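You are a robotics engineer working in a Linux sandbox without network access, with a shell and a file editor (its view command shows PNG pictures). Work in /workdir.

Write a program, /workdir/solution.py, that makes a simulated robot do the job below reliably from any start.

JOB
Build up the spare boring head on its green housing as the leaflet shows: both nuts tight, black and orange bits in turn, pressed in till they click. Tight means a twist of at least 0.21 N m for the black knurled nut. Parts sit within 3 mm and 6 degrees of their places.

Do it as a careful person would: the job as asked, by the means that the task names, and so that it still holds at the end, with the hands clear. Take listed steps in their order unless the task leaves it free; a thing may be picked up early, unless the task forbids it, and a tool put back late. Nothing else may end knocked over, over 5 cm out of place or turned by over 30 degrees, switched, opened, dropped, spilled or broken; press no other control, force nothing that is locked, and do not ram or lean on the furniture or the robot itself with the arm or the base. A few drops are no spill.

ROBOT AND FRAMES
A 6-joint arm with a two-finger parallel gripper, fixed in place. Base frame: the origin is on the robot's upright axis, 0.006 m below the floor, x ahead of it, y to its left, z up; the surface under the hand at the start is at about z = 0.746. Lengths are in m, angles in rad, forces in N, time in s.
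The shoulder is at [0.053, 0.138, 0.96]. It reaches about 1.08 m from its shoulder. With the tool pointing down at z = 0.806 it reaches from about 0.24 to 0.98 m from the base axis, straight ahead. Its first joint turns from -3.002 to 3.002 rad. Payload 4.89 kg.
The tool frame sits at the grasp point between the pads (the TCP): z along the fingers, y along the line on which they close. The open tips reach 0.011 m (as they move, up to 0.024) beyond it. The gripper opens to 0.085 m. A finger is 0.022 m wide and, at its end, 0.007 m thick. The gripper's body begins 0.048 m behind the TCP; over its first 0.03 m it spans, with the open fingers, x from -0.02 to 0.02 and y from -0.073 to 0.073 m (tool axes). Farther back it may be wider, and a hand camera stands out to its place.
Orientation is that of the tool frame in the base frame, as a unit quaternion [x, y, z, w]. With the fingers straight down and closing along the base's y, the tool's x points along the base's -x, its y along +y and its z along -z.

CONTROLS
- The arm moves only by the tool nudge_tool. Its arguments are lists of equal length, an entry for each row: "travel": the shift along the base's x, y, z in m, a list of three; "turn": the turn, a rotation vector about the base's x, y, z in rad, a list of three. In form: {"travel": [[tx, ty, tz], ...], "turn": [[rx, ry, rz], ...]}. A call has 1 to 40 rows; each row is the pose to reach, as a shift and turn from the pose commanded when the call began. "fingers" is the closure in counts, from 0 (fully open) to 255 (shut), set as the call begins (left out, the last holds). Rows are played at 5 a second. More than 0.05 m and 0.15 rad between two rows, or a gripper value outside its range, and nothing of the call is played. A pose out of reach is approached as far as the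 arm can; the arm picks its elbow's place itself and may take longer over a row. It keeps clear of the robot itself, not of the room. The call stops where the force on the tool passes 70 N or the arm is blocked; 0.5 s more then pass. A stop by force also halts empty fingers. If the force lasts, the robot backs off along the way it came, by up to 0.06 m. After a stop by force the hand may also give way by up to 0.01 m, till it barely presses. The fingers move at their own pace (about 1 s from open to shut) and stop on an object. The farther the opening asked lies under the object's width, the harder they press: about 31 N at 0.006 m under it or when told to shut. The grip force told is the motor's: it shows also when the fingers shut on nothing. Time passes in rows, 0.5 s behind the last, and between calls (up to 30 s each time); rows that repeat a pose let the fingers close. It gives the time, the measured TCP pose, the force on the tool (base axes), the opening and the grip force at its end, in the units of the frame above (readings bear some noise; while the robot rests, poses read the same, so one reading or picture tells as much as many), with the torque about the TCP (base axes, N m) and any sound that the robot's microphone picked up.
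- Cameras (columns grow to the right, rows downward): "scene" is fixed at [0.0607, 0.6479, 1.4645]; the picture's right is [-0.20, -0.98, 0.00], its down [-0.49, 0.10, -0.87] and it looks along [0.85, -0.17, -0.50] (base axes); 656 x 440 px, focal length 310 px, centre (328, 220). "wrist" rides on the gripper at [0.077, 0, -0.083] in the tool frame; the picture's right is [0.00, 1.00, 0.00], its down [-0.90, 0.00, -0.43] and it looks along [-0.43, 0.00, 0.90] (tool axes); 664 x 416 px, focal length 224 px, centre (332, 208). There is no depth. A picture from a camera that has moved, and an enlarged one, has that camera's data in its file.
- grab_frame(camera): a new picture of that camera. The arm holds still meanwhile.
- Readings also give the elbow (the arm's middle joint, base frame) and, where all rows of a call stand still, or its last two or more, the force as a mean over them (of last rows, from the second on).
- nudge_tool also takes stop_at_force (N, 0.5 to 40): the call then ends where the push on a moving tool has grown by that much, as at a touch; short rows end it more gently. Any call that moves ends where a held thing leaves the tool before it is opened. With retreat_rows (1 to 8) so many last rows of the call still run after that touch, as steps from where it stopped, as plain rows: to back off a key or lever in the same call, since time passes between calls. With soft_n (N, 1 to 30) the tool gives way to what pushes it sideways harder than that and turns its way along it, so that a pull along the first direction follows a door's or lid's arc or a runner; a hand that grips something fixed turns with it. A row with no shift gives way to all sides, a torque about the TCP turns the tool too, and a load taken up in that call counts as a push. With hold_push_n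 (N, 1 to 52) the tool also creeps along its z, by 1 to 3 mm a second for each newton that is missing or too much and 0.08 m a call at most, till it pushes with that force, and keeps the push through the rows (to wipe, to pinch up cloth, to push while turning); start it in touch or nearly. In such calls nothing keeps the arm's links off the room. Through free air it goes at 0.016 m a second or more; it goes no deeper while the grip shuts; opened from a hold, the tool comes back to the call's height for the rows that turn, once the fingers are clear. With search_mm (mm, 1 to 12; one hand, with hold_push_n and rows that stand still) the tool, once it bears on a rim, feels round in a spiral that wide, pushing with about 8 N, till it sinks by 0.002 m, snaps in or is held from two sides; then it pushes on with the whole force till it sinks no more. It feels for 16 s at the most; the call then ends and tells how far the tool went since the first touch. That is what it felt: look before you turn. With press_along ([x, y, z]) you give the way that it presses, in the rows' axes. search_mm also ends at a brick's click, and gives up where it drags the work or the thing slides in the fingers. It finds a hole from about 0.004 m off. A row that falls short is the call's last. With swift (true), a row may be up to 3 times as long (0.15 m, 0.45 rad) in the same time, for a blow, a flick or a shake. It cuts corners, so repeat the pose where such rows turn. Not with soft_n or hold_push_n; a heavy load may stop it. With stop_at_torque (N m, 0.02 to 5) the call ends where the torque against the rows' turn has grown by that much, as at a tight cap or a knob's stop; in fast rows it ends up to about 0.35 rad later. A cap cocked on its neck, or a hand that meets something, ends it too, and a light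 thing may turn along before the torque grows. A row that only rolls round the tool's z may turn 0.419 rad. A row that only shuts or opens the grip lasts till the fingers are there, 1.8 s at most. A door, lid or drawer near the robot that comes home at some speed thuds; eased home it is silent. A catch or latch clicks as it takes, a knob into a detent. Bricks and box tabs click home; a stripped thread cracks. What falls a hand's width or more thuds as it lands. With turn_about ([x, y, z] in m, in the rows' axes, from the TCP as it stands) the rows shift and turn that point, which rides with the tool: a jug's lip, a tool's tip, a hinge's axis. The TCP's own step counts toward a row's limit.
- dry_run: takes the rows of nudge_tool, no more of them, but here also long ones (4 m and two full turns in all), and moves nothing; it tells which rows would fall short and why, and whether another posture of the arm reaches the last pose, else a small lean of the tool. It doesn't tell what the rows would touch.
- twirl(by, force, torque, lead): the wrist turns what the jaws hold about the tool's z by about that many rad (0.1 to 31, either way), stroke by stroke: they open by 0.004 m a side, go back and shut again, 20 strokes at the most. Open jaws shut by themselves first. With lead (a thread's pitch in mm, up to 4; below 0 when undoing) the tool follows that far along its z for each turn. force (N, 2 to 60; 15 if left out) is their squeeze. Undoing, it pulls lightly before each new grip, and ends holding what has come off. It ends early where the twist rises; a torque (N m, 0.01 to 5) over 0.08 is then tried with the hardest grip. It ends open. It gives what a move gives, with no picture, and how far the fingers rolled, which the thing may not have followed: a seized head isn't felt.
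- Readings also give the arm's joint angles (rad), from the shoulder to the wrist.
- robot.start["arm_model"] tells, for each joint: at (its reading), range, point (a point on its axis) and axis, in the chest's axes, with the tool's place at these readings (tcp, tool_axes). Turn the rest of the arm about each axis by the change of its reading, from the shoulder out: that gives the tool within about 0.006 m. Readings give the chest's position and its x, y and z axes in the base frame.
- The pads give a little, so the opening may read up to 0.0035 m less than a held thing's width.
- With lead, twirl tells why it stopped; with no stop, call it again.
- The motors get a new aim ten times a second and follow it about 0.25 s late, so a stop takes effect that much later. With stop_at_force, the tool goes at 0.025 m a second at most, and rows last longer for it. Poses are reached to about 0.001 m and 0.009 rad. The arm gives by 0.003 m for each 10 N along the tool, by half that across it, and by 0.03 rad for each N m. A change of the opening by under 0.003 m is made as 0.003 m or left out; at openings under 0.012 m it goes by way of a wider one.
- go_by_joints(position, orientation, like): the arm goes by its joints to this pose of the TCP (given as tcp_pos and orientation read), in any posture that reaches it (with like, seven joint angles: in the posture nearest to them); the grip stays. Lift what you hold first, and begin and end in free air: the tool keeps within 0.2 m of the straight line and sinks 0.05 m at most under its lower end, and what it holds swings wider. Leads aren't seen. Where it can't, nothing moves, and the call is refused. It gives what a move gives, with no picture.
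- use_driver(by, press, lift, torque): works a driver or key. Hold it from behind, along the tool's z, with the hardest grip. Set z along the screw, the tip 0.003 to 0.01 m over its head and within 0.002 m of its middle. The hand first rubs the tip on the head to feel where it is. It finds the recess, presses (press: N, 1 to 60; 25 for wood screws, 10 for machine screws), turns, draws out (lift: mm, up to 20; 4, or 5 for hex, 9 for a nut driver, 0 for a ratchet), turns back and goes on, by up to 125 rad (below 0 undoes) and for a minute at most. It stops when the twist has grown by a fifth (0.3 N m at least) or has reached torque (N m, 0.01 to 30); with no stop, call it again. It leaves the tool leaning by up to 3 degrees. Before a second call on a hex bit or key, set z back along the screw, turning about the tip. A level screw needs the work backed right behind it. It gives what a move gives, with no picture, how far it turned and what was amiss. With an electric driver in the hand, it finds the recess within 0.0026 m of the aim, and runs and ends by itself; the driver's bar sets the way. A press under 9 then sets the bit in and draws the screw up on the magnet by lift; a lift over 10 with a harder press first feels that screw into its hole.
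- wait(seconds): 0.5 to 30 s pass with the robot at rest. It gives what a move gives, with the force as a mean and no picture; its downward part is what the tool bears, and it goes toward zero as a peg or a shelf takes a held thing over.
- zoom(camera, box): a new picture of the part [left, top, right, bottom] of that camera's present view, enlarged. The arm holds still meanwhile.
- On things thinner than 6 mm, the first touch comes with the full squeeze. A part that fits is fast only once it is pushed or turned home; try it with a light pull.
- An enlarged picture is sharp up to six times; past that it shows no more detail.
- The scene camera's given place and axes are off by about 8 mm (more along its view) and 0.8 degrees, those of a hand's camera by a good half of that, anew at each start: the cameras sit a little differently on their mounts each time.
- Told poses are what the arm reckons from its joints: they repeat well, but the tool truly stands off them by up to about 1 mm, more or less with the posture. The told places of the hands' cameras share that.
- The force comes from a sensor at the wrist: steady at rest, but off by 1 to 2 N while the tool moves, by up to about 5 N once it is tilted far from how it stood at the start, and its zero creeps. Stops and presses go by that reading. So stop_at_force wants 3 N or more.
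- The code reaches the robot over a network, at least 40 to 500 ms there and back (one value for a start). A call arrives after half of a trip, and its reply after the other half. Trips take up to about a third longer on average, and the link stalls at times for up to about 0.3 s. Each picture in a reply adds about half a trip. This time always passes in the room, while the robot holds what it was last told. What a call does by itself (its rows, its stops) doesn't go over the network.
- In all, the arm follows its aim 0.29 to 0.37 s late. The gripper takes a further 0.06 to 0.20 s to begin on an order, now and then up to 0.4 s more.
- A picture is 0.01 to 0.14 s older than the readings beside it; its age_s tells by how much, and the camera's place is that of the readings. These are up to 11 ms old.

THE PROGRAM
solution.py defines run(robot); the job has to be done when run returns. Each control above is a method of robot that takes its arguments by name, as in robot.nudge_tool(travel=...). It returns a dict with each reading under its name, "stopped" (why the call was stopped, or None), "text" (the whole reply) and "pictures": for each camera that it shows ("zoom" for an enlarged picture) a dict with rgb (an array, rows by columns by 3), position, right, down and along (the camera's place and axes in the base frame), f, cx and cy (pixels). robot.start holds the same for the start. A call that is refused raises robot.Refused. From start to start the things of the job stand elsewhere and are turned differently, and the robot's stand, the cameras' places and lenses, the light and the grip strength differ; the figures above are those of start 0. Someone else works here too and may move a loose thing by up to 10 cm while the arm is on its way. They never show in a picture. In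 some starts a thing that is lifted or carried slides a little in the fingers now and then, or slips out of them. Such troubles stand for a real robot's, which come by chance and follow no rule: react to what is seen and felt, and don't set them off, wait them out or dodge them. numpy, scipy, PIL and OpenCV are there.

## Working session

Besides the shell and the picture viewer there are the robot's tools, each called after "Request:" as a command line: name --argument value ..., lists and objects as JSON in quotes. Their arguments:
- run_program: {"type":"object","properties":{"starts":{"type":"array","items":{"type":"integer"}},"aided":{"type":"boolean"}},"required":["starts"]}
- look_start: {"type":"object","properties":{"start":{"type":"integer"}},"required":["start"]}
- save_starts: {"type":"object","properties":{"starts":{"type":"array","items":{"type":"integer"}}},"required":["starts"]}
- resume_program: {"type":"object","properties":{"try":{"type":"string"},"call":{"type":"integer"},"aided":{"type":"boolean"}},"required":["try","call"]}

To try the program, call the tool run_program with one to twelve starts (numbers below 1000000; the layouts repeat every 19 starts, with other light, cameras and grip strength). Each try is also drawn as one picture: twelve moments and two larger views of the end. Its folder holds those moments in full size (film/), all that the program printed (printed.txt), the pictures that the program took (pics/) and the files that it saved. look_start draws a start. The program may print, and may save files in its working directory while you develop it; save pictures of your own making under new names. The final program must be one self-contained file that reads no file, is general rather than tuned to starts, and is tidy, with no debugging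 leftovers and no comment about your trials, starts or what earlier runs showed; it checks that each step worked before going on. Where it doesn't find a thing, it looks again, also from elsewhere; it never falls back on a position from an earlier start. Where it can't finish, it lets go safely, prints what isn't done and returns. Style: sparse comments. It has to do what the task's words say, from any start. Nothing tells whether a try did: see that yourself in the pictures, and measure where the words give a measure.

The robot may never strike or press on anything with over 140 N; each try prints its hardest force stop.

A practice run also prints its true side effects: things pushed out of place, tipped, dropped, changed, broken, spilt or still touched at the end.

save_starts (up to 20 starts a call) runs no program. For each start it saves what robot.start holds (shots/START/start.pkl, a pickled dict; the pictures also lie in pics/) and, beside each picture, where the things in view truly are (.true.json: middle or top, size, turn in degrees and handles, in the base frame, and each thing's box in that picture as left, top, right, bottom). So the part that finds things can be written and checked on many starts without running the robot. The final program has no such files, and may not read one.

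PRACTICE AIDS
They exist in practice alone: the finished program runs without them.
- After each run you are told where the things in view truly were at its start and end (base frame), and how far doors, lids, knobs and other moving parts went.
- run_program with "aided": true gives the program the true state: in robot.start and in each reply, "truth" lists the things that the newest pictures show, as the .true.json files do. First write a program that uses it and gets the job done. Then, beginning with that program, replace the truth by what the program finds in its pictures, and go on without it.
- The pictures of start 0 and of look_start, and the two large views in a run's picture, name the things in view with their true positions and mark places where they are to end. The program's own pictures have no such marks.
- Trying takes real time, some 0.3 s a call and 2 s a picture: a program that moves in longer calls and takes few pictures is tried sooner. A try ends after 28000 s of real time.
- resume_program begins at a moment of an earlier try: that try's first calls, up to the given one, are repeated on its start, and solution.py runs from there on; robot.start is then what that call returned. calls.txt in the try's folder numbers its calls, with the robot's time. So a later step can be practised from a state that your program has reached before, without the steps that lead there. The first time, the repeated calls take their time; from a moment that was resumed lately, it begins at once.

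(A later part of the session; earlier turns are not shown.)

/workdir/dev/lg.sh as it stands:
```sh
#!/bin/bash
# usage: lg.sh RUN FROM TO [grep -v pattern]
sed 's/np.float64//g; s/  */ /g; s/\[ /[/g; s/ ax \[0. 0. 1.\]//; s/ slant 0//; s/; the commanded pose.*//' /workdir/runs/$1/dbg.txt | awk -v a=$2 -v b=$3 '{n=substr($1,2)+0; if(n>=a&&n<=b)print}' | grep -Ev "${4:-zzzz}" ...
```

View /workdir/runs/019_start110/film.png

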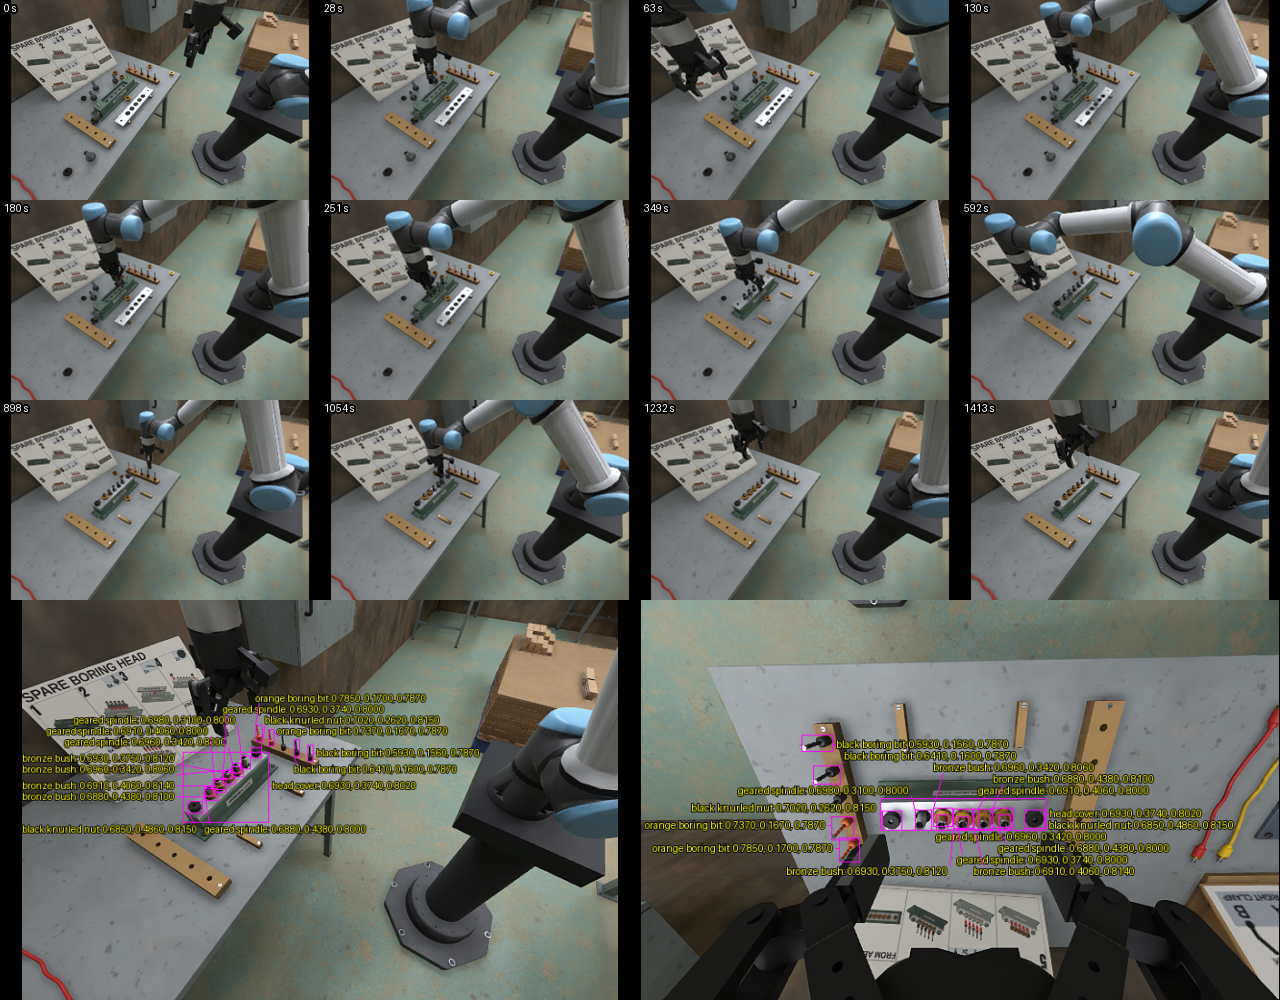

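```bash
cd /workdir && for r in runs/*/; do n=$(basename $r); if [ -f $r/dbg.txt ] && grep -q "left the tool\|DROP" $r/dbg.txt; then echo "== $n"; bash dev/lg.sh $n 0 99999 | awk '/ take /{last=$0} /left the tool|DROP/{print last; f=6} f>0 && /recover|inspect|> pick|missing/{print; f--; if ($0 ~ /> pick/) f=0}' | cut -c1-150; fi; done | head -230
```

```text
== 011_start2
[129 159s] take 0.79 ([-17.3 106.8 0. ]) ([-17.3 106.8 69.3] yaw 80) clear 30.0 w 0.0155 grip ([-0.1 -0. 69.4] ax [0.002 0. -1. ]) seen ([-0.2 0.1 69.
[132 163s] > recover MISHAP the spindle isn't properly in the fingers ([-17.1 106.6 152.1] yaw 80) 0.0
[147 178s] take_stock missing {'spindle': 1}
[159 200s] inspect spindle [0.0417 0.1508 0.0151] 1.0941 ([41.9 121.7 20.4] ax [-0.008 0.984 -0.18 ])
[159 200s] > pick spindle ([41.9 121.7 20.4] ax [-0.008 0.984 -0.18 ])
[302 438s] take 1.1 ([21. 99.2 20.2] ax [-0.949 -0.257 -0.181]) ([-35.5 87.8 31.5] yaw -164 slant 27) clear 7.1 w 0.0147 grip ([47.2 -0. 35.8] ax [-0.
[307 445s] > recover MISHAP the spindle isn't properly in the fingers ([-28.5 85.5 65.3] yaw -165 slant 15) 0.0
[322 463s] take_stock missing {'spindle': 1}
[334 486s] inspect spindle [-0.0356 0.0588 0.0146] 0.9649 ([-6.8 63.9 20.4] ax [-0.968 -0.17 -0.182])
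[334 486s] > pick spindle ([-145.3 103.5 0. ])
== 011_start9
[341 563s] take 1.16 ([-72.1 130.5 19.6] ax [0.852 0.491 -0.179]) ([-22.4 154.6 31.8] yaw -150 slant 20) clear 9.8 w 0.016 grip ([-48.3 -0. 29.4] ax [
[344 596s] > recover MISHAP the spindle isn't properly in the fingers ([-22.4 154.3 116.6] yaw -150 slant 20) 0.0
[359 613s] take_stock missing {}
[359 613s] > pick spindle ([153.3 94.7 0. ])
[586 846s] take 1.13 ([-63.3 139.6 20.4] ax [0.864 0.468 -0.185]) ([-9.5 164.3 31.7] yaw -153 slant 15) clear 8.1 w 0.0148 grip ([-56.3 0. 22. ] ax [1
[591 882s] > recover MISHAP the spindle isn't properly in the fingers ([54.6 139.7 65. ] yaw -165) 0.0
[606 898s] take_stock missing {}
[606 898s] > pick spindle ([156.5 93. 0. ])
== 013_start9
[132 155s] take 0.9 [-303.8 -106.6 0. ] ([-303.8 -106.6 69.3] yaw -140) clear 26.7 w 0.0148 grip [-0.7 -0. 69.8] lean 1
[135 158s] > recover MISHAP the spindle isn't properly in the fingers ([-303.4 -106.7 152.5] yaw -140 slant 1) 0.0
[150 174s] take_stock missing {}
[150 174s] > pick spindle ([-302.7 -107.4 0. ])
[251 300s] take 0.99 [-231.8 152.5 10.3] ([-232.2 197.6 36.1] yaw 90 slant 13) clear 6.7 w 0.0143 grip [50.2 -0. 14.4] lean 90
[264 314s] > recover MISHAP the spindle isn't properly in the fingers ([-339.2 34.7 43.9] yaw 60 slant 11) 0.0
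[279 329s] take_stock missing {'spindle': 1}
[291 350s] inspect spindle [-0.1246 -0.1435 0.0327] 0.0 ([-104.7 -141.9 14.4] ax [-0.864 0.106 0.493]) {'spindle': 1}
[304 368s] inspect spindle [-0.353 0.0202 0.0144] 0.9673 ([-365. -6.8 20. ] ax [0.493 0.853 -0.173]) {'spindle': 1}
[304 368s] > pick spindle ([-365. -6.8 20. ] ax [0.493 0.853 -0.173])
[395 493s] take 0.95 [-262.8 -172.5 0. ] ([-262.8 -172.5 27.8] yaw 170) clear 9.3 w 0.0272 grip [-0. 0. 27.6] lean 0
[398 496s] > recover MISHAP the nut isn't properly in the fingers ([-262.4 -172.3 110.5] yaw 170) 0.0
[413 510s] take_stock missing {}
[413 510s] > pick nut ([-232.3 -206.8 0. ])
== 014_start0
[178 181s] take 1.07 [-290.4 84.8 0. ] ([-290.4 81.4 71.3] yaw 90 slant 15) clear 30.0 w 0.0147 grip [14.2 -0. 69.9] lean 14
[183 187s] > recover MISHAP the spindle isn't properly in the fingers ([-290.8 83. 163.3] yaw 90 slant 15) 0.0
[198 200s] take_stock missing {'spindle': 1}
[210 218s] inspect spindle [-0.2558 0.1348 0.0172] 0.6496 ([-262. 106.3 12.9] ax [0.298 0.947 0.119]) {'spindle': 1}
[222 234s] inspect spindle [-0.1458 -0.0279 0.0425] 0.3441 ([-149.5 -64.6 35.9] ax [0.01 0.985 0.174]) {'spindle': 1}
[222 234s] inspect spindle [-0.5107 0.2857 0.1197] 0 None {'spindle': 1}
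[262 266s] take_stock missing {'spindle': 1}
[522 593s] take 0.95 [-0.2 -130.1 16. ] ([-0.2 -130.1 39.2] yaw 180) clear 19.9 w 0.0519 grip [-0. -0. 23.7] lean 0
[527 599s] > recover MISHAP the cover isn't properly in the fingers ([1.7 -131.6 116.3] yaw 180) 0.0
[542 613s] take_stock missing {}
[542 613s] > pick cover ([0.4 -129.3 16. ])
[594 674s] take 0.41 [-150.4 103.1 0. ] ([-150.4 103.1 27.8] yaw 130) clear 9.8 w 0.0276 grip [0.9 0. 28.3] lean 0
[599 680s] > recover MISHAP the nut isn't properly in the fingers ([-153.2 107. 111.3] yaw 130) 0.0
[614 694s] take_stock missing {}
[614 694s] > pick nut ([-388. -104.6 0. ])
[747 1163s] take 0.46 [34.9 -193.3 0. ] ([34.9 -193.3 30.6] yaw 130) clear 23.3 w 0.0288 grip [0.2 -0. 30.5] lean 0
[752 1169s] > recover MISHAP the bush isn't properly in the fingers ([32.3 -192.3 113.5] yaw 130) 0.0
[767 1181s] take_stock missing {}
[767 1181s] > pick bush ([44.3 -191. 0. ])
[841 1266s] take 0.47 [67.9 -65.1 0. ] ([67.9 -65.1 30.6] yaw 100) clear 9.4 w 0.0297 grip [0.6 -0. 30.3] lean 0
[846 1272s] > recover MISHAP the bush isn't properly in the fingers ([64.2 -66. 138.3] yaw 100) 0.0
[869 1294s] take_stock missing {'bush': 1}
[881 1308s] inspect bush [0.0406 -0.0477 0.0134] 0.3303 ([45.1 -50. 20.7] ax [-0.485 0.361 -0.797]) {'bush': 1}
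[921 1345s] take_stock missing {'bush': 1}
[933 1362s] inspect bush [0.04 -0.0468 0.0145] 0.3092 ([39.8 -51.6 25.6] ax [-0.015 0.422 -0.906]) {'bush': 1}
[945 1375s] inspect bush [-0.5261 0.0681 0.0221] 0.2847 ([-529.7 65.7 39. ] ax [0.701 -0.109 -0.705]) {'bush': 1}
[1012 1453s] take 0.47 [249.4 155.5 0. ] ([249.4 155.5 30.6] yaw 160) clear 12.2 w 0.0297 grip [0. -0. 30.9] lean 0
[1018 1461s] > recover MISHAP the bush isn't properly in the fingers ([54. 14.1 137.9] yaw 178) 0.0
[1041 1485s] take_stock missing {'bush': 1}
[1053 1498s] inspect bush [0.0401 -0.0481 0.0126] 0.333 ([44.6 -50.2 21.4] ax [-0.432 0.376 -0.82 ]) {'bush': 1}
[1093 1530s] take_stock missing {'bush': 1}
[1105 1546s] inspect bush [-0.5131 -0.001 0.0377] 0.2992 ([-512.3 -10.6 8.4] ax [-0.721 0.191 0.666]) {'bush': 1}
[1117 1555s] inspect bush [-0.5225 0.1094 0.0273] 0.3195 ([-511.7 103.6 18.9] ax [-0.648 0.126 0.751]) {'bush': 1}
== 014_start12
[178 287s] take 1.15 [95.3 141.3 0. ] ([95.3 141.3 69.3] yaw 20) clear 30.0 w 0.0156 grip [0.6 -0. 69.4] lean 0
[182 294s] > recover MISHAP the spindle isn't properly in the fingers ([37.8 78.1 177. ] yaw 18 slant 1) 0.0
[205 327s] take_stock missing {}
[205 327s] > pick spindle ([-18.7 49.2 0. ])
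[256 408s] take 1.05 [81.6 124.6 0. ] ([81.6 124.6 69.3] yaw 30) clear 27.9 w 0.0148 grip [0.9 0. 70. ] lean 1
[262 420s] > recover MISHAP the spindle isn't properly in the fingers ([-21.8 38.4 178. ] yaw 30) 0.0
[285 453s] take_stock missing {'spindle': 1}
[297 482s] inspect spindle [-0.0238 0.1489 0.0164] 1.1838 ([-24.1 120.3 23. ] ax [-0.001 0.976 -0.216]) {'spindle': 1}
[297 482s] > pick spindle ([-24.1 120.3 23. ] ax [-0.001 0.976 -0.216])
[430 721s] take 0.37 [-337.4 118. 0. ] ([-337.4 118. 27.8] yaw 160) clear 24.7 w 0.0273 grip [-0.3 0. 27.2] lean 0
[435 731s] > recover MISHAP the nut isn't properly in the fingers ([-335.2 119.2 110.3] yaw 160) 0.0
[450 752s] take_stock missing {}
[450 752s] > pick nut ([-337.5 118.3 0. ])
[738 1572s] take 0.54 [54.9 129.5 0. ] ([54.9 129.5 30.6] yaw 10) clear 30.0 w 0.0293 grip [-0.2 0. 30.7] lean 0
[743 1582s] > recover MISHAP the bush isn't properly in the fingers ([56.6 129.3 113.8] yaw 10) 0.0
[758 1603s] take_stock missing {}
[758 1603s] > pick bush ([38.2 192.9 0. ])
[1078 2197s] take 0.99 [209.9 -115.6 5. ] ([209.9 -115.6 54.3] yaw 110) clear 7.6 w 0.0156 grip [0.4 0. 49.5] lean 0
[1083 2206s] > recover MISHAP the black bit isn't properly in the fingers ([208.4 -113.1 132.5] yaw 110) 0.0
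[1098 2227s] take_stock missing {}
[1098 2227s] > pick black bit ([209.6 -115.9 5. ])
[1143 2304s] take 0.93 [210.1 28.1 5. ] ([210.1 28.1 54.3] yaw 100) clear 7.6 w 0.0156 grip [-0. -0. 49.7] lean 0
[1149 2315s] > recover MISHAP the orange bit isn't properly in the fingers ([156.1 22.2 179.7] yaw 84) 0.0
[1164 2336s] take_stock missing {'orange bit': 1}
[1176 2359s] inspect orange bit [0.1721 -0.0224 0.0073] 0.8578 ([170.9 9.2 7.7] ax [0.052 -0.999 0.005]) {'orange bit': 1}
[1176 2359s] > pick orange bit ([210. 76.1 5. ])
== 014_start15
[486 727s] take 0.39 [-100.9 148.2 0. ] ([-100.6 146.6 29. ] yaw 100 slant 7) clear 24.7 w 0.0276 grip [2.1 -0. 29.5] lean 8
[491 733s] > recover MISHAP the nut isn't properly in the fingers ([-99. 147. 112.5] yaw 100 slant 8) 0.0
[506 746s] take_stock missing {}
[506 746s] > pick nut ([-65.2 170.9 0. ])
== 014_start16
[91 91s] take 1.17 [-13.8 -197.3 0. ] ([-13.8 -197.3 69.3] yaw 90) clear 30.0 w 0.0148 grip [0.2 -0. 69.3] lean 0
[97 98s] > recover MISHAP the spindle isn't properly in the fingers ([5.3 -148.4 152.3] yaw 86) 0.0
[112 111s] take_stock missing {'spindle': 1}
[124 135s] inspect spindle [-0.0052 -0.0963 0.0347] 0.7829 ([-10.8 -114. 59.5] ax [0.201 0.589 -0.783]) {'spindle': 1}
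[124 135s] > pick spindle ([-7.1 134.1 0. ])
[241 279s] take 1.35 [-365. -115. 21.] ([-347. -49.6 26. ] yaw 75 slant 49) clear 6.5 w 0.0148 grip [40.7 -0. 55. ] lean 52
[244 282s] > recover MISHAP the spindle isn't properly in the fingers ([-347.2 -48.9 110.6] yaw 75 slant 49) 0.0
[259 298s] take_stock missing {'spindle': 1}
[271 321s] inspect spindle [-0.3616 -0.0823 0.0151] 1.0516 ([-367.7 -111.4 20.6] ax [0.283 0.942 -0.18 ]) {'spindle': 1}
[271 321s] > pick spindle ([-367.7 -111.4 20.6] ax [0.283 0.942 -0.18 ])
[382 457s] take 0.95 [-0.2 -130. 16. ] ([-0.2 -130. 39.2] yaw 180) clear 30.0 w 0.0519 grip [0. 0. 23.1] lean 0
[387 464s] > recover MISHAP the cover isn't properly in the fingers ([-0.2 -130.2 115.6] yaw 180) 0.0
[402 479s] take_stock missing {}
[402 479s] > pick cover ([0.1 -130.6 16. ])
[454 544s] take 0.36 [-275.8 -24.2 0. ] ([-275.8 -24.2 27.8] yaw 140) clear 9.1 w 0.0277 grip [-0.1 -0. 27.9] lean 0
[460 552s] > recover MISHAP the nut isn't properly in the fingers ([-194.9 -13.8 116.4] yaw 130) 0.0
[475 565s] take_stock missing {}
[475 565s] > pick nut ([-341.2 -3.6 0. ])
== 014_start17
[91 111s] take 0.98 [-147.9 -197.4 0. ] ([-147.9 -197.4 69.3] yaw 100) clear 30.0 w 0.0147 grip [0.8 -0. 69.9] lean 0
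[96 119s] > recover MISHAP the spindle isn't properly in the fingers ([-147.5 -197.6 152.9] yaw 100) 0.0
[111 134s] take_stock missing {'spindle': 1}
[123 158s] inspect spindle [-0.15 -0.1459 0.0146] 0.9743 ([-143.6 -174.4 20.2] ax [-0.207 0.962 -0.179]) {'spindle': 1}
[123 158s] > pick spindle ([-159.1 33.2 0. ])
[195 259s] take 0.86 [-329.6 8. 0. ] ([-329.6 8. 69.3] yaw -150) clear 30.0 w 0.0156 grip [0.5 0. 69.7] lean 0
[200 267s] > recover MISHAP the spindle isn't properly in the fingers ([-329.2 11.2 161.7] yaw -150) 0.0
[215 285s] take_stock missing {'spindle': 1}
[227 307s] inspect spindle [-0.2874 -0.1127 0.0143] 1.0022 ([-270.4 -88.8 19.8] ax [-0.496 -0.85 -0.176]) {'spindle': 1}
[227 307s] > pick spindle ([-270.4 -88.8 19.8] ax [-0.496 -0.85 -0.176])
[271 376s] take 0.93 [-407.6 -71.8 0. ] ([-407.6 -71.8 69.3] yaw 60) clear 30.0 w 0.0161 grip [-0.7 0. 70.3] lean 0
[276 383s] > recover MISHAP the spindle isn't properly in the fingers ([-409.4 -70.2 162.3] yaw 60) 0.0
[291 399s] take_stock missing {}
[291 399s] > pick spindle ([-407.5 -72.2 0. ])
[373 516s] take 0.98 [1.3 -129.1 16. ] ([1.3 -129.1 39.2] yaw 179) clear 30.0 w 0.0519 grip [-0.2 0. 23. ] lean 0
[378 524s] > recover MISHAP the cover isn't properly in the fingers ([3.6 -130.6 115.1] yaw 179) 0.0
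[393 541s] take_stock missing {}
[393 541s] > pick cover ([0. -131.4 16. ])
[511 864s] take 0.43 [-155.5 -67.3 0. ] ([-155.5 -67.3 27.8] yaw 40) clear 7.8 w 0.0275 grip [0.5 0. 27.9] lean 0
[517 874s] > recover MISHAP the nut isn't properly in the fingers ([-18.2 -31.8 135.9] yaw 27) 0.0
[532 891s] take_stock missing {}
[532 891s] > pick nut ([-15. -69.5 0. ])
[622 1017s] take 0.38 [-364.7 -149.9 0. ] ([-364.7 -149.9 27.8] yaw -120) clear 24.7 w 0.0279 grip [0. -0. 27.7] lean 0
[625 1021s] > recover MISHAP the nut isn't properly in the fingers ([-364.2 -150.3 135.6] yaw -120) 0.0
[640 1039s] take_stock missing {}
[640 1039s] > pick nut ([-409.7 -121.7 0. ])
[785 1393s] take 0.5 [347. 51.8 0. ] ([347. 51.8 30.6] yaw 100) clear 14.9 w 0.0299 grip [-0.7 -0. 31.2] lean 0
[791 1402s] > recover MISHAP the bush isn't properly in the fingers ([257.9 41.5 139.7] yaw 111) 0.0
[806 1419s] take_stock missing {}
[806 1419s] > pick bush ([156.2 101.3 0. ])
[850 1482s] take 0.53 [254.2 43.4 0. ] ([254.2 43.4 30.6] yaw 180) clear 10.2 w 0.0297 grip [-0.3 0. 30.9] lean 0
[855 1491s] > recover MISHAP the bush isn't properly in the fingers ([259.6 46.3 138.9] yaw -180) 0.0
[870 1508s] take_stock missing {'bush': 1}
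[882 1529s] inspect bush [0.2701 0.0431 0.0137] 0.4423 ([269.4 47. 1.4] ax [0.059 -0.306 0.95 ]) {'bush': 1}
[922 1572s] take_stock missing {'bush': 1}
[934 1591s] inspect bush [-0.5256 0.0631 0.0348] 0.2479 ([-539. 79.3 31.9] ax [0.765 -0.084 -0.639]) {'bush': 1}
[946 1606s] inspect bush [-0.5375 0.1206 0.0147] 0.3366 ([-537.4 119.5 24.4] ax [0.679 0.035 -0.733]) {'bush': 1}
[1092 1814s] take 0.35 [299.1 164.1 0. ] ([299.1 164.1 30.6] yaw 20) clear 30.0 w 0.0297 grip [-0. 0. 31.1] lean 0
[1097 1821s] > recover MISHAP the bush isn't properly in the fingers ([297.2 161.1 114.1] yaw 20) 0.0
[1112 1837s] take_stock missing {'bush': 1}
[1152 1886s] take_stock missing {'bush': 1}
[1164 1905s] inspect bush [-0.5273 0.0661 0.0317] 0.2461 ([-512.1 65.2 20.9] ax [-0.766 -0.064 0.639]) {'bush': 1}
[1177 1926s] inspect bush [0.2767 0.2262 0.0124] 0.3394 ([272. 218.4 23.2] ax [0.366 0.694 -0.62 ]) {'bush': 1}
[1189 1941s] inspect bush [-0.5412 0.1184 0.0185] 0.2912 ([-526.4 120.6 9.6] ax [-0.733 -0.121 0.669]) {'bush': 1}
== 014_start5
[103 121s] take 1.04 [-203.3 -181.2 0. ] ([-203.3 -181.2 69.3] yaw -140) clear 22.6 w 0.0156 grip [0.4 -0. 69.7] lean 0
[108 128s] > recover MISHAP the spindle isn't properly in the fingers ([-204.9 -178.1 152.7] yaw -140) 0.0
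[123 144s] take_stock missing {}
[123 144s] > pick spindle ([-203.8 -180.6 0. ])
[195 232s] take 1.14 [-360.5 -43.7 0. ] ([-360.5 -43.7 69.3] yaw 60) clear 17.3 w 0.0148 grip [-0.2 -0. 69.8] lean 0
[200 238s] > recover MISHAP the spindle isn't properly in the fingers ([-361.1 -43.1 161.8] yaw 60) 0.0
[215 252s] take_stock missing {'spindle': 1}
[227 277s] inspect spindle [-0.2806 -0.0799 0.0149] 1.0919 ([-307. -67.8 20.2] ax [0.882 -0.434 -0.184]) {'spindle': 1}
[227 277s] > pick spindle ([-419. -46.1 0. ])
[270 328s] take 1.04 [-213.9 178.7 0. ] ([-213.9 178.7 69.3] yaw -150) clear 30.0 w 0.0156 grip [0.3 -0. 68.4] lean 0
[276 336s] > recover MISHAP the spindle isn't properly in the fingers ([-193.3 157.6 160.4] yaw -152) 0.0
[291 352s] take_stock missing {}
[291 352s] > pick spindle ([-193.8 158.8 0. ])
[415 512s] take 0.98 [0.1 -130.1 16. ] ([0.1 -130.1 39.2] yaw 180) clear 30.0 w 0.052 grip [-0. 0. 23.4] lean 0
[420 519s] > recover MISHAP the cover isn't properly in the fingers ([0.2 -131.8 115.4] yaw 180) 0.0
[435 534s] take_stock missing {}
[435 534s] > pick cover ([-1.8 -129.8 16. ])
[583 1034s] take 0.58 [320.8 58.9 0. ] ([320.8 58.9 30.6] yaw 100) clear 30.0 w 0.0296 grip [0.3 0. 31.5] lean 0
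[588 1041s] > recover MISHAP the bush isn't properly in the fingers ([319.9 58.7 139.5] yaw 100) 0.0
[603 1054s] take_stock missing {}
[603 1054s] > pick bush ([250.6 60.9 0. ])
[755 1233s] take 0.51 [57.5 81.4 0. ] ([57.5 81.4 30.6] yaw 120) clear 12.0 w 0.0296 grip [-0.8 -0. 31.6] lean 0
[761 1240s] > recover MISHAP the bush isn't properly in the fingers ([10.2 47. 130.8] yaw 132) 0.0
[784 1264s] take_stock missing {'bush': 2}
[796 1281s] inspect bush [-0.0386 0.084 0.0086] 0.842 ([-36.9 92.1 10.4] ax [-0.227 -0.924 0.309]) {'bush': 2}
[809 1299s] inspect bush [0.0265 0.0137 0.0936] 0.2152 ([22.6 -8.2 96.8] ax [-0.004 0.922 0.387]) {'bush': 1}
[849 1337s] take_stock missing {'bush': 1}
[861 1356s] inspect bush [-0.532 0.1172 0.025 ] 0.3425 ([-532.2 121. 8.3] ax [-0.867 0.013 0.497]) {'bush': 1}
== 015_start1
[149 147s] take 0.99 [-93. 124.6 0. ] ([-91.9 121.5 70.6] yaw 110 slant 7) clear 18.0 w 0.0157 grip [6.2 0. 70.2] lean 8
[153 152s] > recover MISHAP the spindle isn't properly in the fingers ([-30.6 42.5 162.2] yaw 145 slant 7) 0.0
[176 172s] take_stock missing {'spindle': 1}
[188 209s] inspect spindle [-0.0186 0.1724 0.0164] 0.94 ([-43.1 157.2 21. ] ax [0.877 0.435 -0.202]) {'spindle': 1}
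[188 209s] > pick spindle ([-286.5 -26.6 0. ])
[582 989s] take 0.55 [45.6 -51.8 0. ] ([45.6 -51.8 34.6] yaw 90) clear 4.4 w 0.0294 grip [0.7 -0. 34.6] lean 0
[588 996s] > recover MISHAP the bush isn't properly in the fingers ([46. -48.4 142.8] yaw 83) 0.0
[611 1015s] take_stock missing {}
[611 1015s] > pick bush ([37.4 -172.7 0. ])
[701 1123s] take 0.55 [-15.3 -150.6 0. ] ([-15.3 -150.6 30.6] yaw 150) clear 18.0 w 0.0288 grip [-0.1 0. 30.3] lean 0
[706 1129s] > recover MISHAP the bush isn't properly in the fingers ([-15.7 -155. 113.3] yaw 150) 0.0
[721 1141s] take_stock missing {}
[721 1141s] > pick bush ([11.9 -205.9 0. ])
[841 1282s] take 0.57 [128. -54.4 0. ] ([128. -54.4 30.6] yaw 90) clear 3.4 w 0.0288 grip [-0.6 -0. 30.6] lean 0
[847 1289s] > recover MISHAP the bush isn't properly in the fingers ([101.8 -35.5 129.8] yaw 120) 0.0
[870 1309s] take_stock missing {}
[883 1330s] > pick bush ([57.8 -151.8 0. ])
[946 1404s] take 0.84 [-16.2 -151.9 15.1] ([-44.5 -144.2 25.9] yaw 165 slant 52) clear 13.9 w 0.0291 grip [10. 0. 29.7] lean 38
[951 1411s] > recover MISHAP the bush isn't properly in the fingers ([-7.6 -157.3 54.6] yaw 135 slant 38) 0.0
[966 1425s] take_stock missing {}
[966 1425s] > pick bush ([-16.7 -153.4 0. ])
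[1071 1553s] take 0.92 [210.1 28.2 5. ] ([210.1 28.2 54.3] yaw 100) clear 7.6 w 0.0157 grip [-0.2 -0. 49.1] lean 0
[1076 1559s] > recover MISHAP the orange bit isn't properly in the fingers ([208.6 27.9 179.1] yaw 100) 0.0
[1091 1571s] take_stock missing {'orange bit': 1}
[1103 1586s] inspect orange bit [0.1781 0.0255 0.0184] 0.82 ([151.8 32.7 4.4] ax [0.857 -0.249 0.452]) {'orange bit': 1}
[1103 1586s] > pick orange bit ([151.8 32.7 4.4] ax [0.857 -0.249 0.452])
[1191 1697s] take 0.95 [210.1 76.2 5. ] ([210.1 76.2 54.3] yaw 130) clear 7.6 w 0.0157 grip [-0.4 0. 49.8] lean 0
[1197 1704s] > recover MISHAP the orange bit isn't properly in the fingers ([132.8 42.4 179.8] yaw 139) 0.0
[1212 1717s] take_stock missing {'orange bit': 1}
[1224 1735s] inspect orange bit [0.1421 0.0475 0.0121] 0.72 ([137.2 77.1 4.2] ax [0.16 -0.96 0.229]) {'orange bit': 1}
[1224 1735s] > pick orange bit ([137.2 77.1 4.2] ax [0.16 -0.96 0.229])
[1268 1792s] take 1.01 [210.2 -19.7 5. ] ([210.2 -19.7 54.3] yaw 60) clear 7.6 w 0.016 grip [-0. 0. 49.6] lean 0
[1273 1798s] > recover MISHAP the black bit isn't properly in the fingers ([206. -18. 179.6] yaw 60) 0.0
[1288 1810s] take_stock missing {'black bit': 1}
[1300 1841s] inspect black bit [0.1095 -0.0904 0.0062] 0.82 ([114.6 -59.5 7.3] ax [-0.147 -0.989 0.029]) {'black bit': 1}
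```

```bash
cd /workdir && cat src/45_world.py src/25_shapes.py
```

```text
def edge_distance(points):
    return -box_distance(points[..., :2], *WORK_AREA)


@dataclass(eq=False)
class Part:
    shape: object
    pose: Pose
    fitted: bool = False
    guessed: bool = False

    @property
    def middle(self):
        return self.pose.apply(self.shape.middle)

    @property
    def stands(self):
        """Whether it rests square on one of its ends."""
        return np.sin(self.pose.tilt) < 0.003 / self.shape.size

    def square_up(self):
        low = self.pose.apply(self.shape.ends)[:, 2].min()
        level = min((0, RACK_FEET[0, 2], RAILS[2]), key=lambda z: abs(z - low))
        pose = Pose(at_height(self.middle, level if abs(level - low) < 0.002 else low),
                    spin(np.arctan2(self.pose.R[1, 0], self.pose.R[0, 0])))
        self.pose = pose if self.pose.tilt < 1 or self.shape is COVER else pose @ Pose(UP * self.shape.height, DOWN)


class World:
    """What is known to stand on the bench."""
    SLOPE = np.array([0, np.cos(1.1), np.sin(1.1)])

    def __init__(self):
        self.parts = []
        self.leaflet = Pose(np.array([0, 0.17, 0]))

    def distance(self, points, without=(), limit=0.03):
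        """The distance of each point from the nearest thing, up to the limit."""
        flat = points.reshape(-1, 3)
        sheet = self.leaflet.local(flat)
        leaflet = np.max([abs(sheet[:, 0]) - 0.215, sheet @ np.cross(EX, self.SLOPE), sheet[:, 2] - 0.27], 0)
        backdrop = np.minimum(0.42 - flat[:, 1], np.maximum(flat[:, 0] + 0.53, 0.19 - flat[:, 1]))
        nearest = np.minimum(np.minimum(backdrop, leaflet), limit)
        low = np.flatnonzero(flat[:, 2] < 0.15 + limit)
        if len(low):
            near = flat[low]
            least, most = near.min(0) - limit, near.max(0) + limit
            found = [nearest[low]]
            found += [box_distance(near, *block)
                      for block in BLOCKS[np.all((BLOCKS[:, 0] < most) & (BLOCKS[:, 1] > least), 1)]]
            found += [part.shape.distance(part.pose.local(near)) for part in self.parts
                      if part not in without and box_distance(part.middle, least, most) < 1.2 * part.shape.size]
            nearest[low] = np.min(found, 0)
        return nearest.reshape(points.shape[:-1])

    def has_room(self, shape, pose):
        points = pose.apply(shape.cloud)
        return (points[:, 2].min() > -0.003 and np.percentile(self.distance(points), 35) > -0.002
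                and self.distance(pose.apply(shape.core)).min() > -0.001)

    def find_leaflet(self, views):
        """Finds the foot of the leaflet by the step from the grey bench to its warm white."""
        foot = span(0.2, 0.025)[:, None] * EX
        side = np.arange(0.01, 0.1, 0.02)[:, None] * self.SLOPE
        edge = np.concatenate([foot, side - 0.21 * EX, side + 0.21 * EX])
        inward = np.concatenate([self.SLOPE + 0 * foot, EX + 0 * side, -EX + 0 * side]) * 0.003
        places = grid(span(0.18, 0.005), span(0.09, 0.003) + 0.21).reshape(-1, 1, 3)
        views = [view for view in views if view.shows(places).mean() > 0.3]
        best = -np.inf
        for yaw in span(0.3, 0.015):
            R, score = spin(yaw), 0.0
            for view in views:
                paper = view.chroma[..., 0] - view.chroma[..., 1] + 0.3 * cv2.dilate(view.grey, None)
                inside, outside = (places + (edge + k * inward) @ R.T for k in (1, -1))
                step = np.clip(view.sample(paper, inside) - view.sample(paper, outside), -0.12, 0.12)
                score += (step * view.shows(inside) * view.shows(outside)).sum(1)
            if np.max(score) > best:
                best, self.leaflet = np.max(score), Pose(places[np.argmax(score), 0], R)

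    def spots(self, colour, views, count):
        """Places in free space at which the pictures agree on a patch of this colour."""
        low, high = WORK_AREA
        points = grid(np.arange(low[0], high[0], 0.004), np.arange(low[1], high[1], 0.004), (0.014, 0.03, 0.05, 0.07, 0.095))
        total, seen = np.zeros((2,) + points.shape[:3])
        for view in views:
            scale = view.f / view.eye[2]
            unexplained = view.colours[colour] * view.without(self.parts).free
            view.blank(unexplained, self.leaflet.apply(np.array(
                [x * EX + s * self.SLOPE for x in (-0.21, 0.21) for s in (0.035, 0.2)])))
            patch = blur(unexplained, 0.006 * scale) - 0.7 * blur(unexplained, 0.016 * scale)
            free = view.shows(points)
            total += np.sqrt(np.clip(view.sample(patch, points), 0, None)) * free
            seen += free
        value = total / (seen + 0.3) * (seen > 1)
        value[value > 0.15] *= self.distance(points[value > 0.15]) > 0.005
        level, value = value.argmax(2), value.max(2)
        i, j = np.nonzero((value == ndimage.maximum_filter(value, 7)) & (value > 0.15))
        return points[i, j, level[i, j]][np.argsort(-value[i, j])[:count]]


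def best_views(views, point, count=4):
    showing = [view for view in views if view.shows(point + ring(8) * 0.01).mean() > 0.6]
    return sorted(showing, key=lambda view: -view.scale(point))[:count]


def rate(shape, pose, views):
    """The match of the outline, cut down where a part that isn't bare metal lacks its colour."""
    colour = 1 if shape in (SPINDLE, COVER) else min(0.3 + 1.5 * tint(shape, pose, views), 1)
    return match(shape, pose, views, 0.0005 if shape is SPINDLE else 0.0003)[0] * colour


def fit_standing(shape, views, foot, reach, R=np.eye(3)):
    shifts = grid(span(reach, 0.002), span(reach, 0.002)).reshape(-1, 3)
    pose = Pose(foot + shifts[match(shape, Pose(foot, R), views, 0.0008, shifts).argmax()], R)
    pose = refine(shape, pose, views, FREE[[0, 1, 5]] if shape is COVER else SLIDING, (2, 1.2, 0.8, 0.5))
    return rate(shape, pose, views), pose


def fit_anyhow(shape, views, spot, world):
    """Tries the part in every direction round the spot, then again round the best fits."""
    def centred(middle, R):
        return Pose(middle - R @ shape.middle, R)

    def finished(pose):
        score, pose = polish(shape, pose, views)
        return score - (not world.has_room(shape, pose)), pose

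    shifts = grid(span(0.0105, 0.0035), span(0.0105, 0.0035), span(0.016, 0.004)).reshape(-1, 3)
    guesses = []
    for R in shape.attitudes:
        pose = centred(spot, R)
        pose = pose.shifted(UP * max(0.016 - pose.apply(shape.cloud)[:, 2].min(), 0))
        scores = match(shape, pose, views, shape.grain * MM, shifts)
        guesses.append((scores.max(), pose.shifted(shifts[scores.argmax()])))
    reaches = shape.grain * np.array([2.3, 1.8, 1.8, 1.2, 1.2, 0.7])
    fits = [finished(refine(shape, pose, views, FREE, reaches)) for pose in distinct(shape, guesses, 20)]
    fits += [finished(centred(pose.apply(shape.middle), pose.R @ turn))
             for pose in distinct(shape, fits, 2) for turn in rot(ring(6) * 0.003 / shape.size)]
    return max(fits, key=first)


def distinct(shape, fits, count):
    """The best poses that point different ways."""
    axis, poses = 0 if shape is COVER else 2, []
    for _, pose in sorted(fits, key=first, reverse=True):
        if len(poses) < count and all(pose.R[:, axis] @ other.R[:, axis] < np.cos(0.008 / shape.size) for other in poses):
            poses.append(pose)
    return poses


def polish(shape, pose, views):
    """Frees a nearly right pose from highlights, which pull harder than a faint outline."""
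    shifts = grid(span(0.0032, 0.0008), span(0.0032, 0.0008), span(0.0045, 0.0015)).reshape(-1, 3)
    for _ in range(2):
        pose = pose.shifted(shifts[match(shape, pose, views, shifts=shifts).argmax()])
        pose = refine(shape, pose, views, FREE, (0.8, 0.8, 0.5, 0.5))
    return rate(shape, pose, views), pose


def box_distance(points, low, high):
    outside = np.moveaxis(np.maximum(low - points, points - high), -1, 0).copy()
    return np.sqrt((np.maximum(outside, 0) ** 2).sum(0)) + np.minimum(outside.max(0), 0)


class Round:
    """A turned part, foot at z = 0: a stack of cylinders (radius, bottom, top), and rims on its end faces."""
    attitudes = [pointing(np.cos(tilt) * UP + np.sin(tilt) * spoke) for tilt in np.linspace(0, np.pi, 13)
                 for spoke in ring(1 + int(26 * np.sin(tilt)))]

    def __init__(self, name, colour, stack, rims, grip, tips, clarity, lean, loose=2.5, rest=np.pi / 2):
        self.name, self.colour, self.clarity, self.lean, self.loose = name, colour, clarity, lean, loose * MM
        self.stack, self.rims = np.array(stack) * MM, np.array(rims).reshape(-1, 2) * MM
        self.grip, self.tips = self.stack[grip], tips * MM
        self.rests = np.array([0, rest, np.pi])
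        self.width, self.height = 2 * self.grip[0], self.stack[-1, 2]
        self.middle = UP * (self.height / 2 + self.stack[self.stack[:, 0].argmax(), 1:].mean()) / 2
        self.size = np.hypot(self.stack[:, 0].max(), self.height / 2)
        self.cloud = np.concatenate([ring(12) * r + UP * z for r, low, high in self.stack
                                     for z in np.linspace(low, high, 2 + int((high - low) / 0.012))])
        self.ends = np.array([[0], [self.height]]) * UP
        self.core = np.linspace(0.3, 0.9, 12)[:, None] * self.height * UP
        self.patches = [ring(16) * (r + 0.003) + np.array([[low * UP], [high * UP]]) for r, low, high in self.stack]
        self.grain = 1.7 if self.size > 0.03 else 1.0

    def distance(self, points):
        flat = np.stack([np.hypot(points[..., 0], points[..., 1]), points[..., 2]], -1)
        return np.min([box_distance(flat, (-r, low), (r, high)) for r, low, high in self.stack], 0)

    def outline(self, eye):
        """Points on the edges that are seen from the eye, and the edges' directions."""
        points, tangents = [], []
        toward = unit(at_height(eye, 0) + 1e-9)

        def add_circle(radius, z, face_seen):
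            spokes = ring(8 + 4 * int(radius / 0.002))
            spokes = spokes if face_seen else spokes[spokes @ eye > radius]
            points.append(spokes * radius + UP * z)
            tangents.append(spokes[:, [1, 0, 2]] * (-1, 1, 0))

        for r, low, high in self.stack:
            add_circle(r, high, eye[2] > high)
            if high - low < 0.002:  # a chamfer
                continue
            add_circle(r, low, eye[2] < low)
            cosine = r / max(toward @ eye, 1e-6)
            if cosine < 0.7:
                levels = np.linspace(low, high, 3 + int((high - low) * (toward @ unit(eye)) / 0.002))[1:-1, None]
                for side in (1, -1):
                    spoke = cosine * toward + side * np.sqrt(1 - cosine ** 2) * toward[[1, 0, 2]] * (-1, 1, 0)
                    points.append(r * spoke + UP * levels)
                    tangents.append(UP * np.ones_like(levels))
        outer = sum(map(len, points))
        for r, z in self.rims:
            if (eye[2] > z) == (z > 0):
                add_circle(r, z, True)
        points, tangents = np.concatenate(points), np.concatenate(tangents)
        rays = points[:, None] + unit(eye - points)[:, None] * np.geomspace(0.0007, 0.05, 9)[:, None]
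        radial, z = np.hypot(rays[..., 0], rays[..., 1]), rays[..., 2]
        hidden = np.any([(radial < r - 1e-4) & (z > low) & (z < high) for r, low, high in self.stack], (0, 2))
        hidden[outer:] = False
        return points[~hidden], tangents[~hidden]

    def skin(self, eye):
        """Points that show the part's own colour."""
        r, low, high = self.stack[self.stack[:, 0].argmax()]
        return ring(12) * 0.78 * r + UP * np.interp(unit(eye)[2], (-0.7, 0.7), (low, high))


class Plate:
    """The cover, underside at z = 0."""
    name, colour, clarity, lean, loose = "cover", "holed", 0.9, 0.3, 0.0025
    width, height, size = 0.052, 0.010, 0.133
    grip = np.array([0.026, 0, 0.01])
    middle, corner = UP * 0.005, np.array([0.130, 0.026, 0.010])
    ends, rests = np.array([[0], [height]]) * UP, np.zeros(1)
    holes = np.array([[x, 0, 10] for x in (-64, -32, 0, 32, 64, -112, 112)]) * MM
    radii = np.array([12.35] * 5 + [4.55] * 2) * MM
    cloud = grid(span(0.13, 0.01), span(0.026, 0.013), (0, 0.01)).reshape(-1, 3)
    core = grid(span(0.1, 0.02), (-0.02, 0.02), [0.005]).reshape(-1, 3)
    patches = [hole + ring(16) * (r + 0.002) for hole, r in zip(holes, radii)]
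    attitudes = [spin(yaw) @ rot(EY * pitch) for yaw in np.arange(0, np.pi, 0.1) for pitch in (0, -0.25, 0.25)]
    grain = 1.7

    def distance(self, points):
        return box_distance(points, self.corner * (-1, -1, 0), self.corner)

    def outline(self, eye):
        spokes = ring(24)
        sides = grid(span(0.125, 0.005), (-0.026, 0.026), [0.01]).reshape(-1, 3)
        ends = grid((-0.13, 0.13), span(0.024, 0.004), [0.01]).reshape(-1, 3)
        points = [sides, ends] + [hole + spokes * r for hole, r in zip(self.holes, self.radii)]
        tangents = [EX + 0 * sides, EY + 0 * ends] + [np.cross(UP, spokes)] * len(self.holes)
        return np.concatenate(points), np.concatenate(tangents)


BIT_STACK = [(5, 0, 18), (8, 18, 34), (3.25, 34, 73)]
SPINDLE = Round("spindle", "dark", [(5, 0, 18), (15.3, 18, 30), (8, 30, 68.6), (6.8, 68.6, 70)], [(6, 70), (5.2, 68.7)], grip=2, tips=45, clarity=0.48, lean=0.95, rest=1.75)
NUT = Round("nut", "dark", [(9, 0, 5), (13.7, 5, 17)], [(4, 0), (4, 17)], grip=1, tips=4, clarity=0.8, lean=0.03, loose=14)
BUSH = Round("bush", "bronze", [(12, 0, 9), (15, 9, 18)], [(8.25, 0), (8.25, 18)], grip=1, tips=7, clarity=0.9, lean=0.03, loose=11)
BLACK_BIT = Round("black bit", "dark", BIT_STACK, [], grip=1, tips=21, clarity=0.65, lean=1.2, loose=13)
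ORANGE_BIT = Round("orange bit", "orange", BIT_STACK, [], grip=1, tips=21, clarity=0.65, lean=1.2, loose=13)
COVER = Plate()
STOCK = {COVER: 1, BLACK_BIT: 3, ORANGE_BIT: 2, BUSH: 5, NUT: 2, SPINDLE: 5}


def tip_length(width):
    return 0.0244 - 0.93 * (0.05715 - np.sqrt(0.05715 ** 2 - (width / 2 - 0.005) ** 2))


def finger_sections(width):
    """Cross-sections of a finger in the tool frame: z, inner y, outer y, half width."""
    tip, inner = tip_length(width) / MM, width / 2 / MM
    return np.array([(tip, inner, inner + 7, 11), (tip - 6, inner, inner + 7, 11), (tip - 8, inner, inner + 11, 11),
                     (tip - 20, inner, inner + 14, 11), (tip - 40, inner, inner + 28, 14),
                     (-50, inner, 62 + inner / 4, 20)]) * MM


def fingertips(opening):
    return np.array([(x, y, z) for z, _, outer, half in finger_sections(opening)[[0, 2, 3]]
                     for x in (-half, half) for y in (-outer, outer)])


@lru_cache(maxsize=None)
def hand_cloud(opening_mm):
    """Points on the surface of the fingers, the gripper's body and the camera."""
    sections = finger_sections(opening_mm * MM)
    points = []
    for z in sections[0, 0] - np.array([0, 3, 6, 8, 12, 16, 20, 25, 30, 35, 40, 47, 54, 61, 68]) * MM:
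        inner, outer, half = (np.interp(-z, -sections[:, 0], sections[:, k]) for k in (1, 2, 3))
        section = grid(np.linspace(-half, half, 4), np.linspace(inner, outer, 2 + int((outer - inner) / 0.01)), [z])
        points += [section, section * (1, -1, 1)]
    points.append(grid(span(0.02, 0.01), span(0.073, 0.0122), (-0.05, -0.07, -0.088)))
    points.append(grid(np.linspace(0.04, 0.098, 6), span(0.018, 0.009), (-0.074, -0.094, -0.114)))
    points.append(grid((-0.057, -0.045), span(0.024, 0.012), (-0.078, -0.1, -0.12)))
    points += [ring(20) * 0.041 - UP * back for back in np.arange(0.085, 0.21, 0.02)]
    return np.concatenate([p.reshape(-1, 3) for p in points])
```

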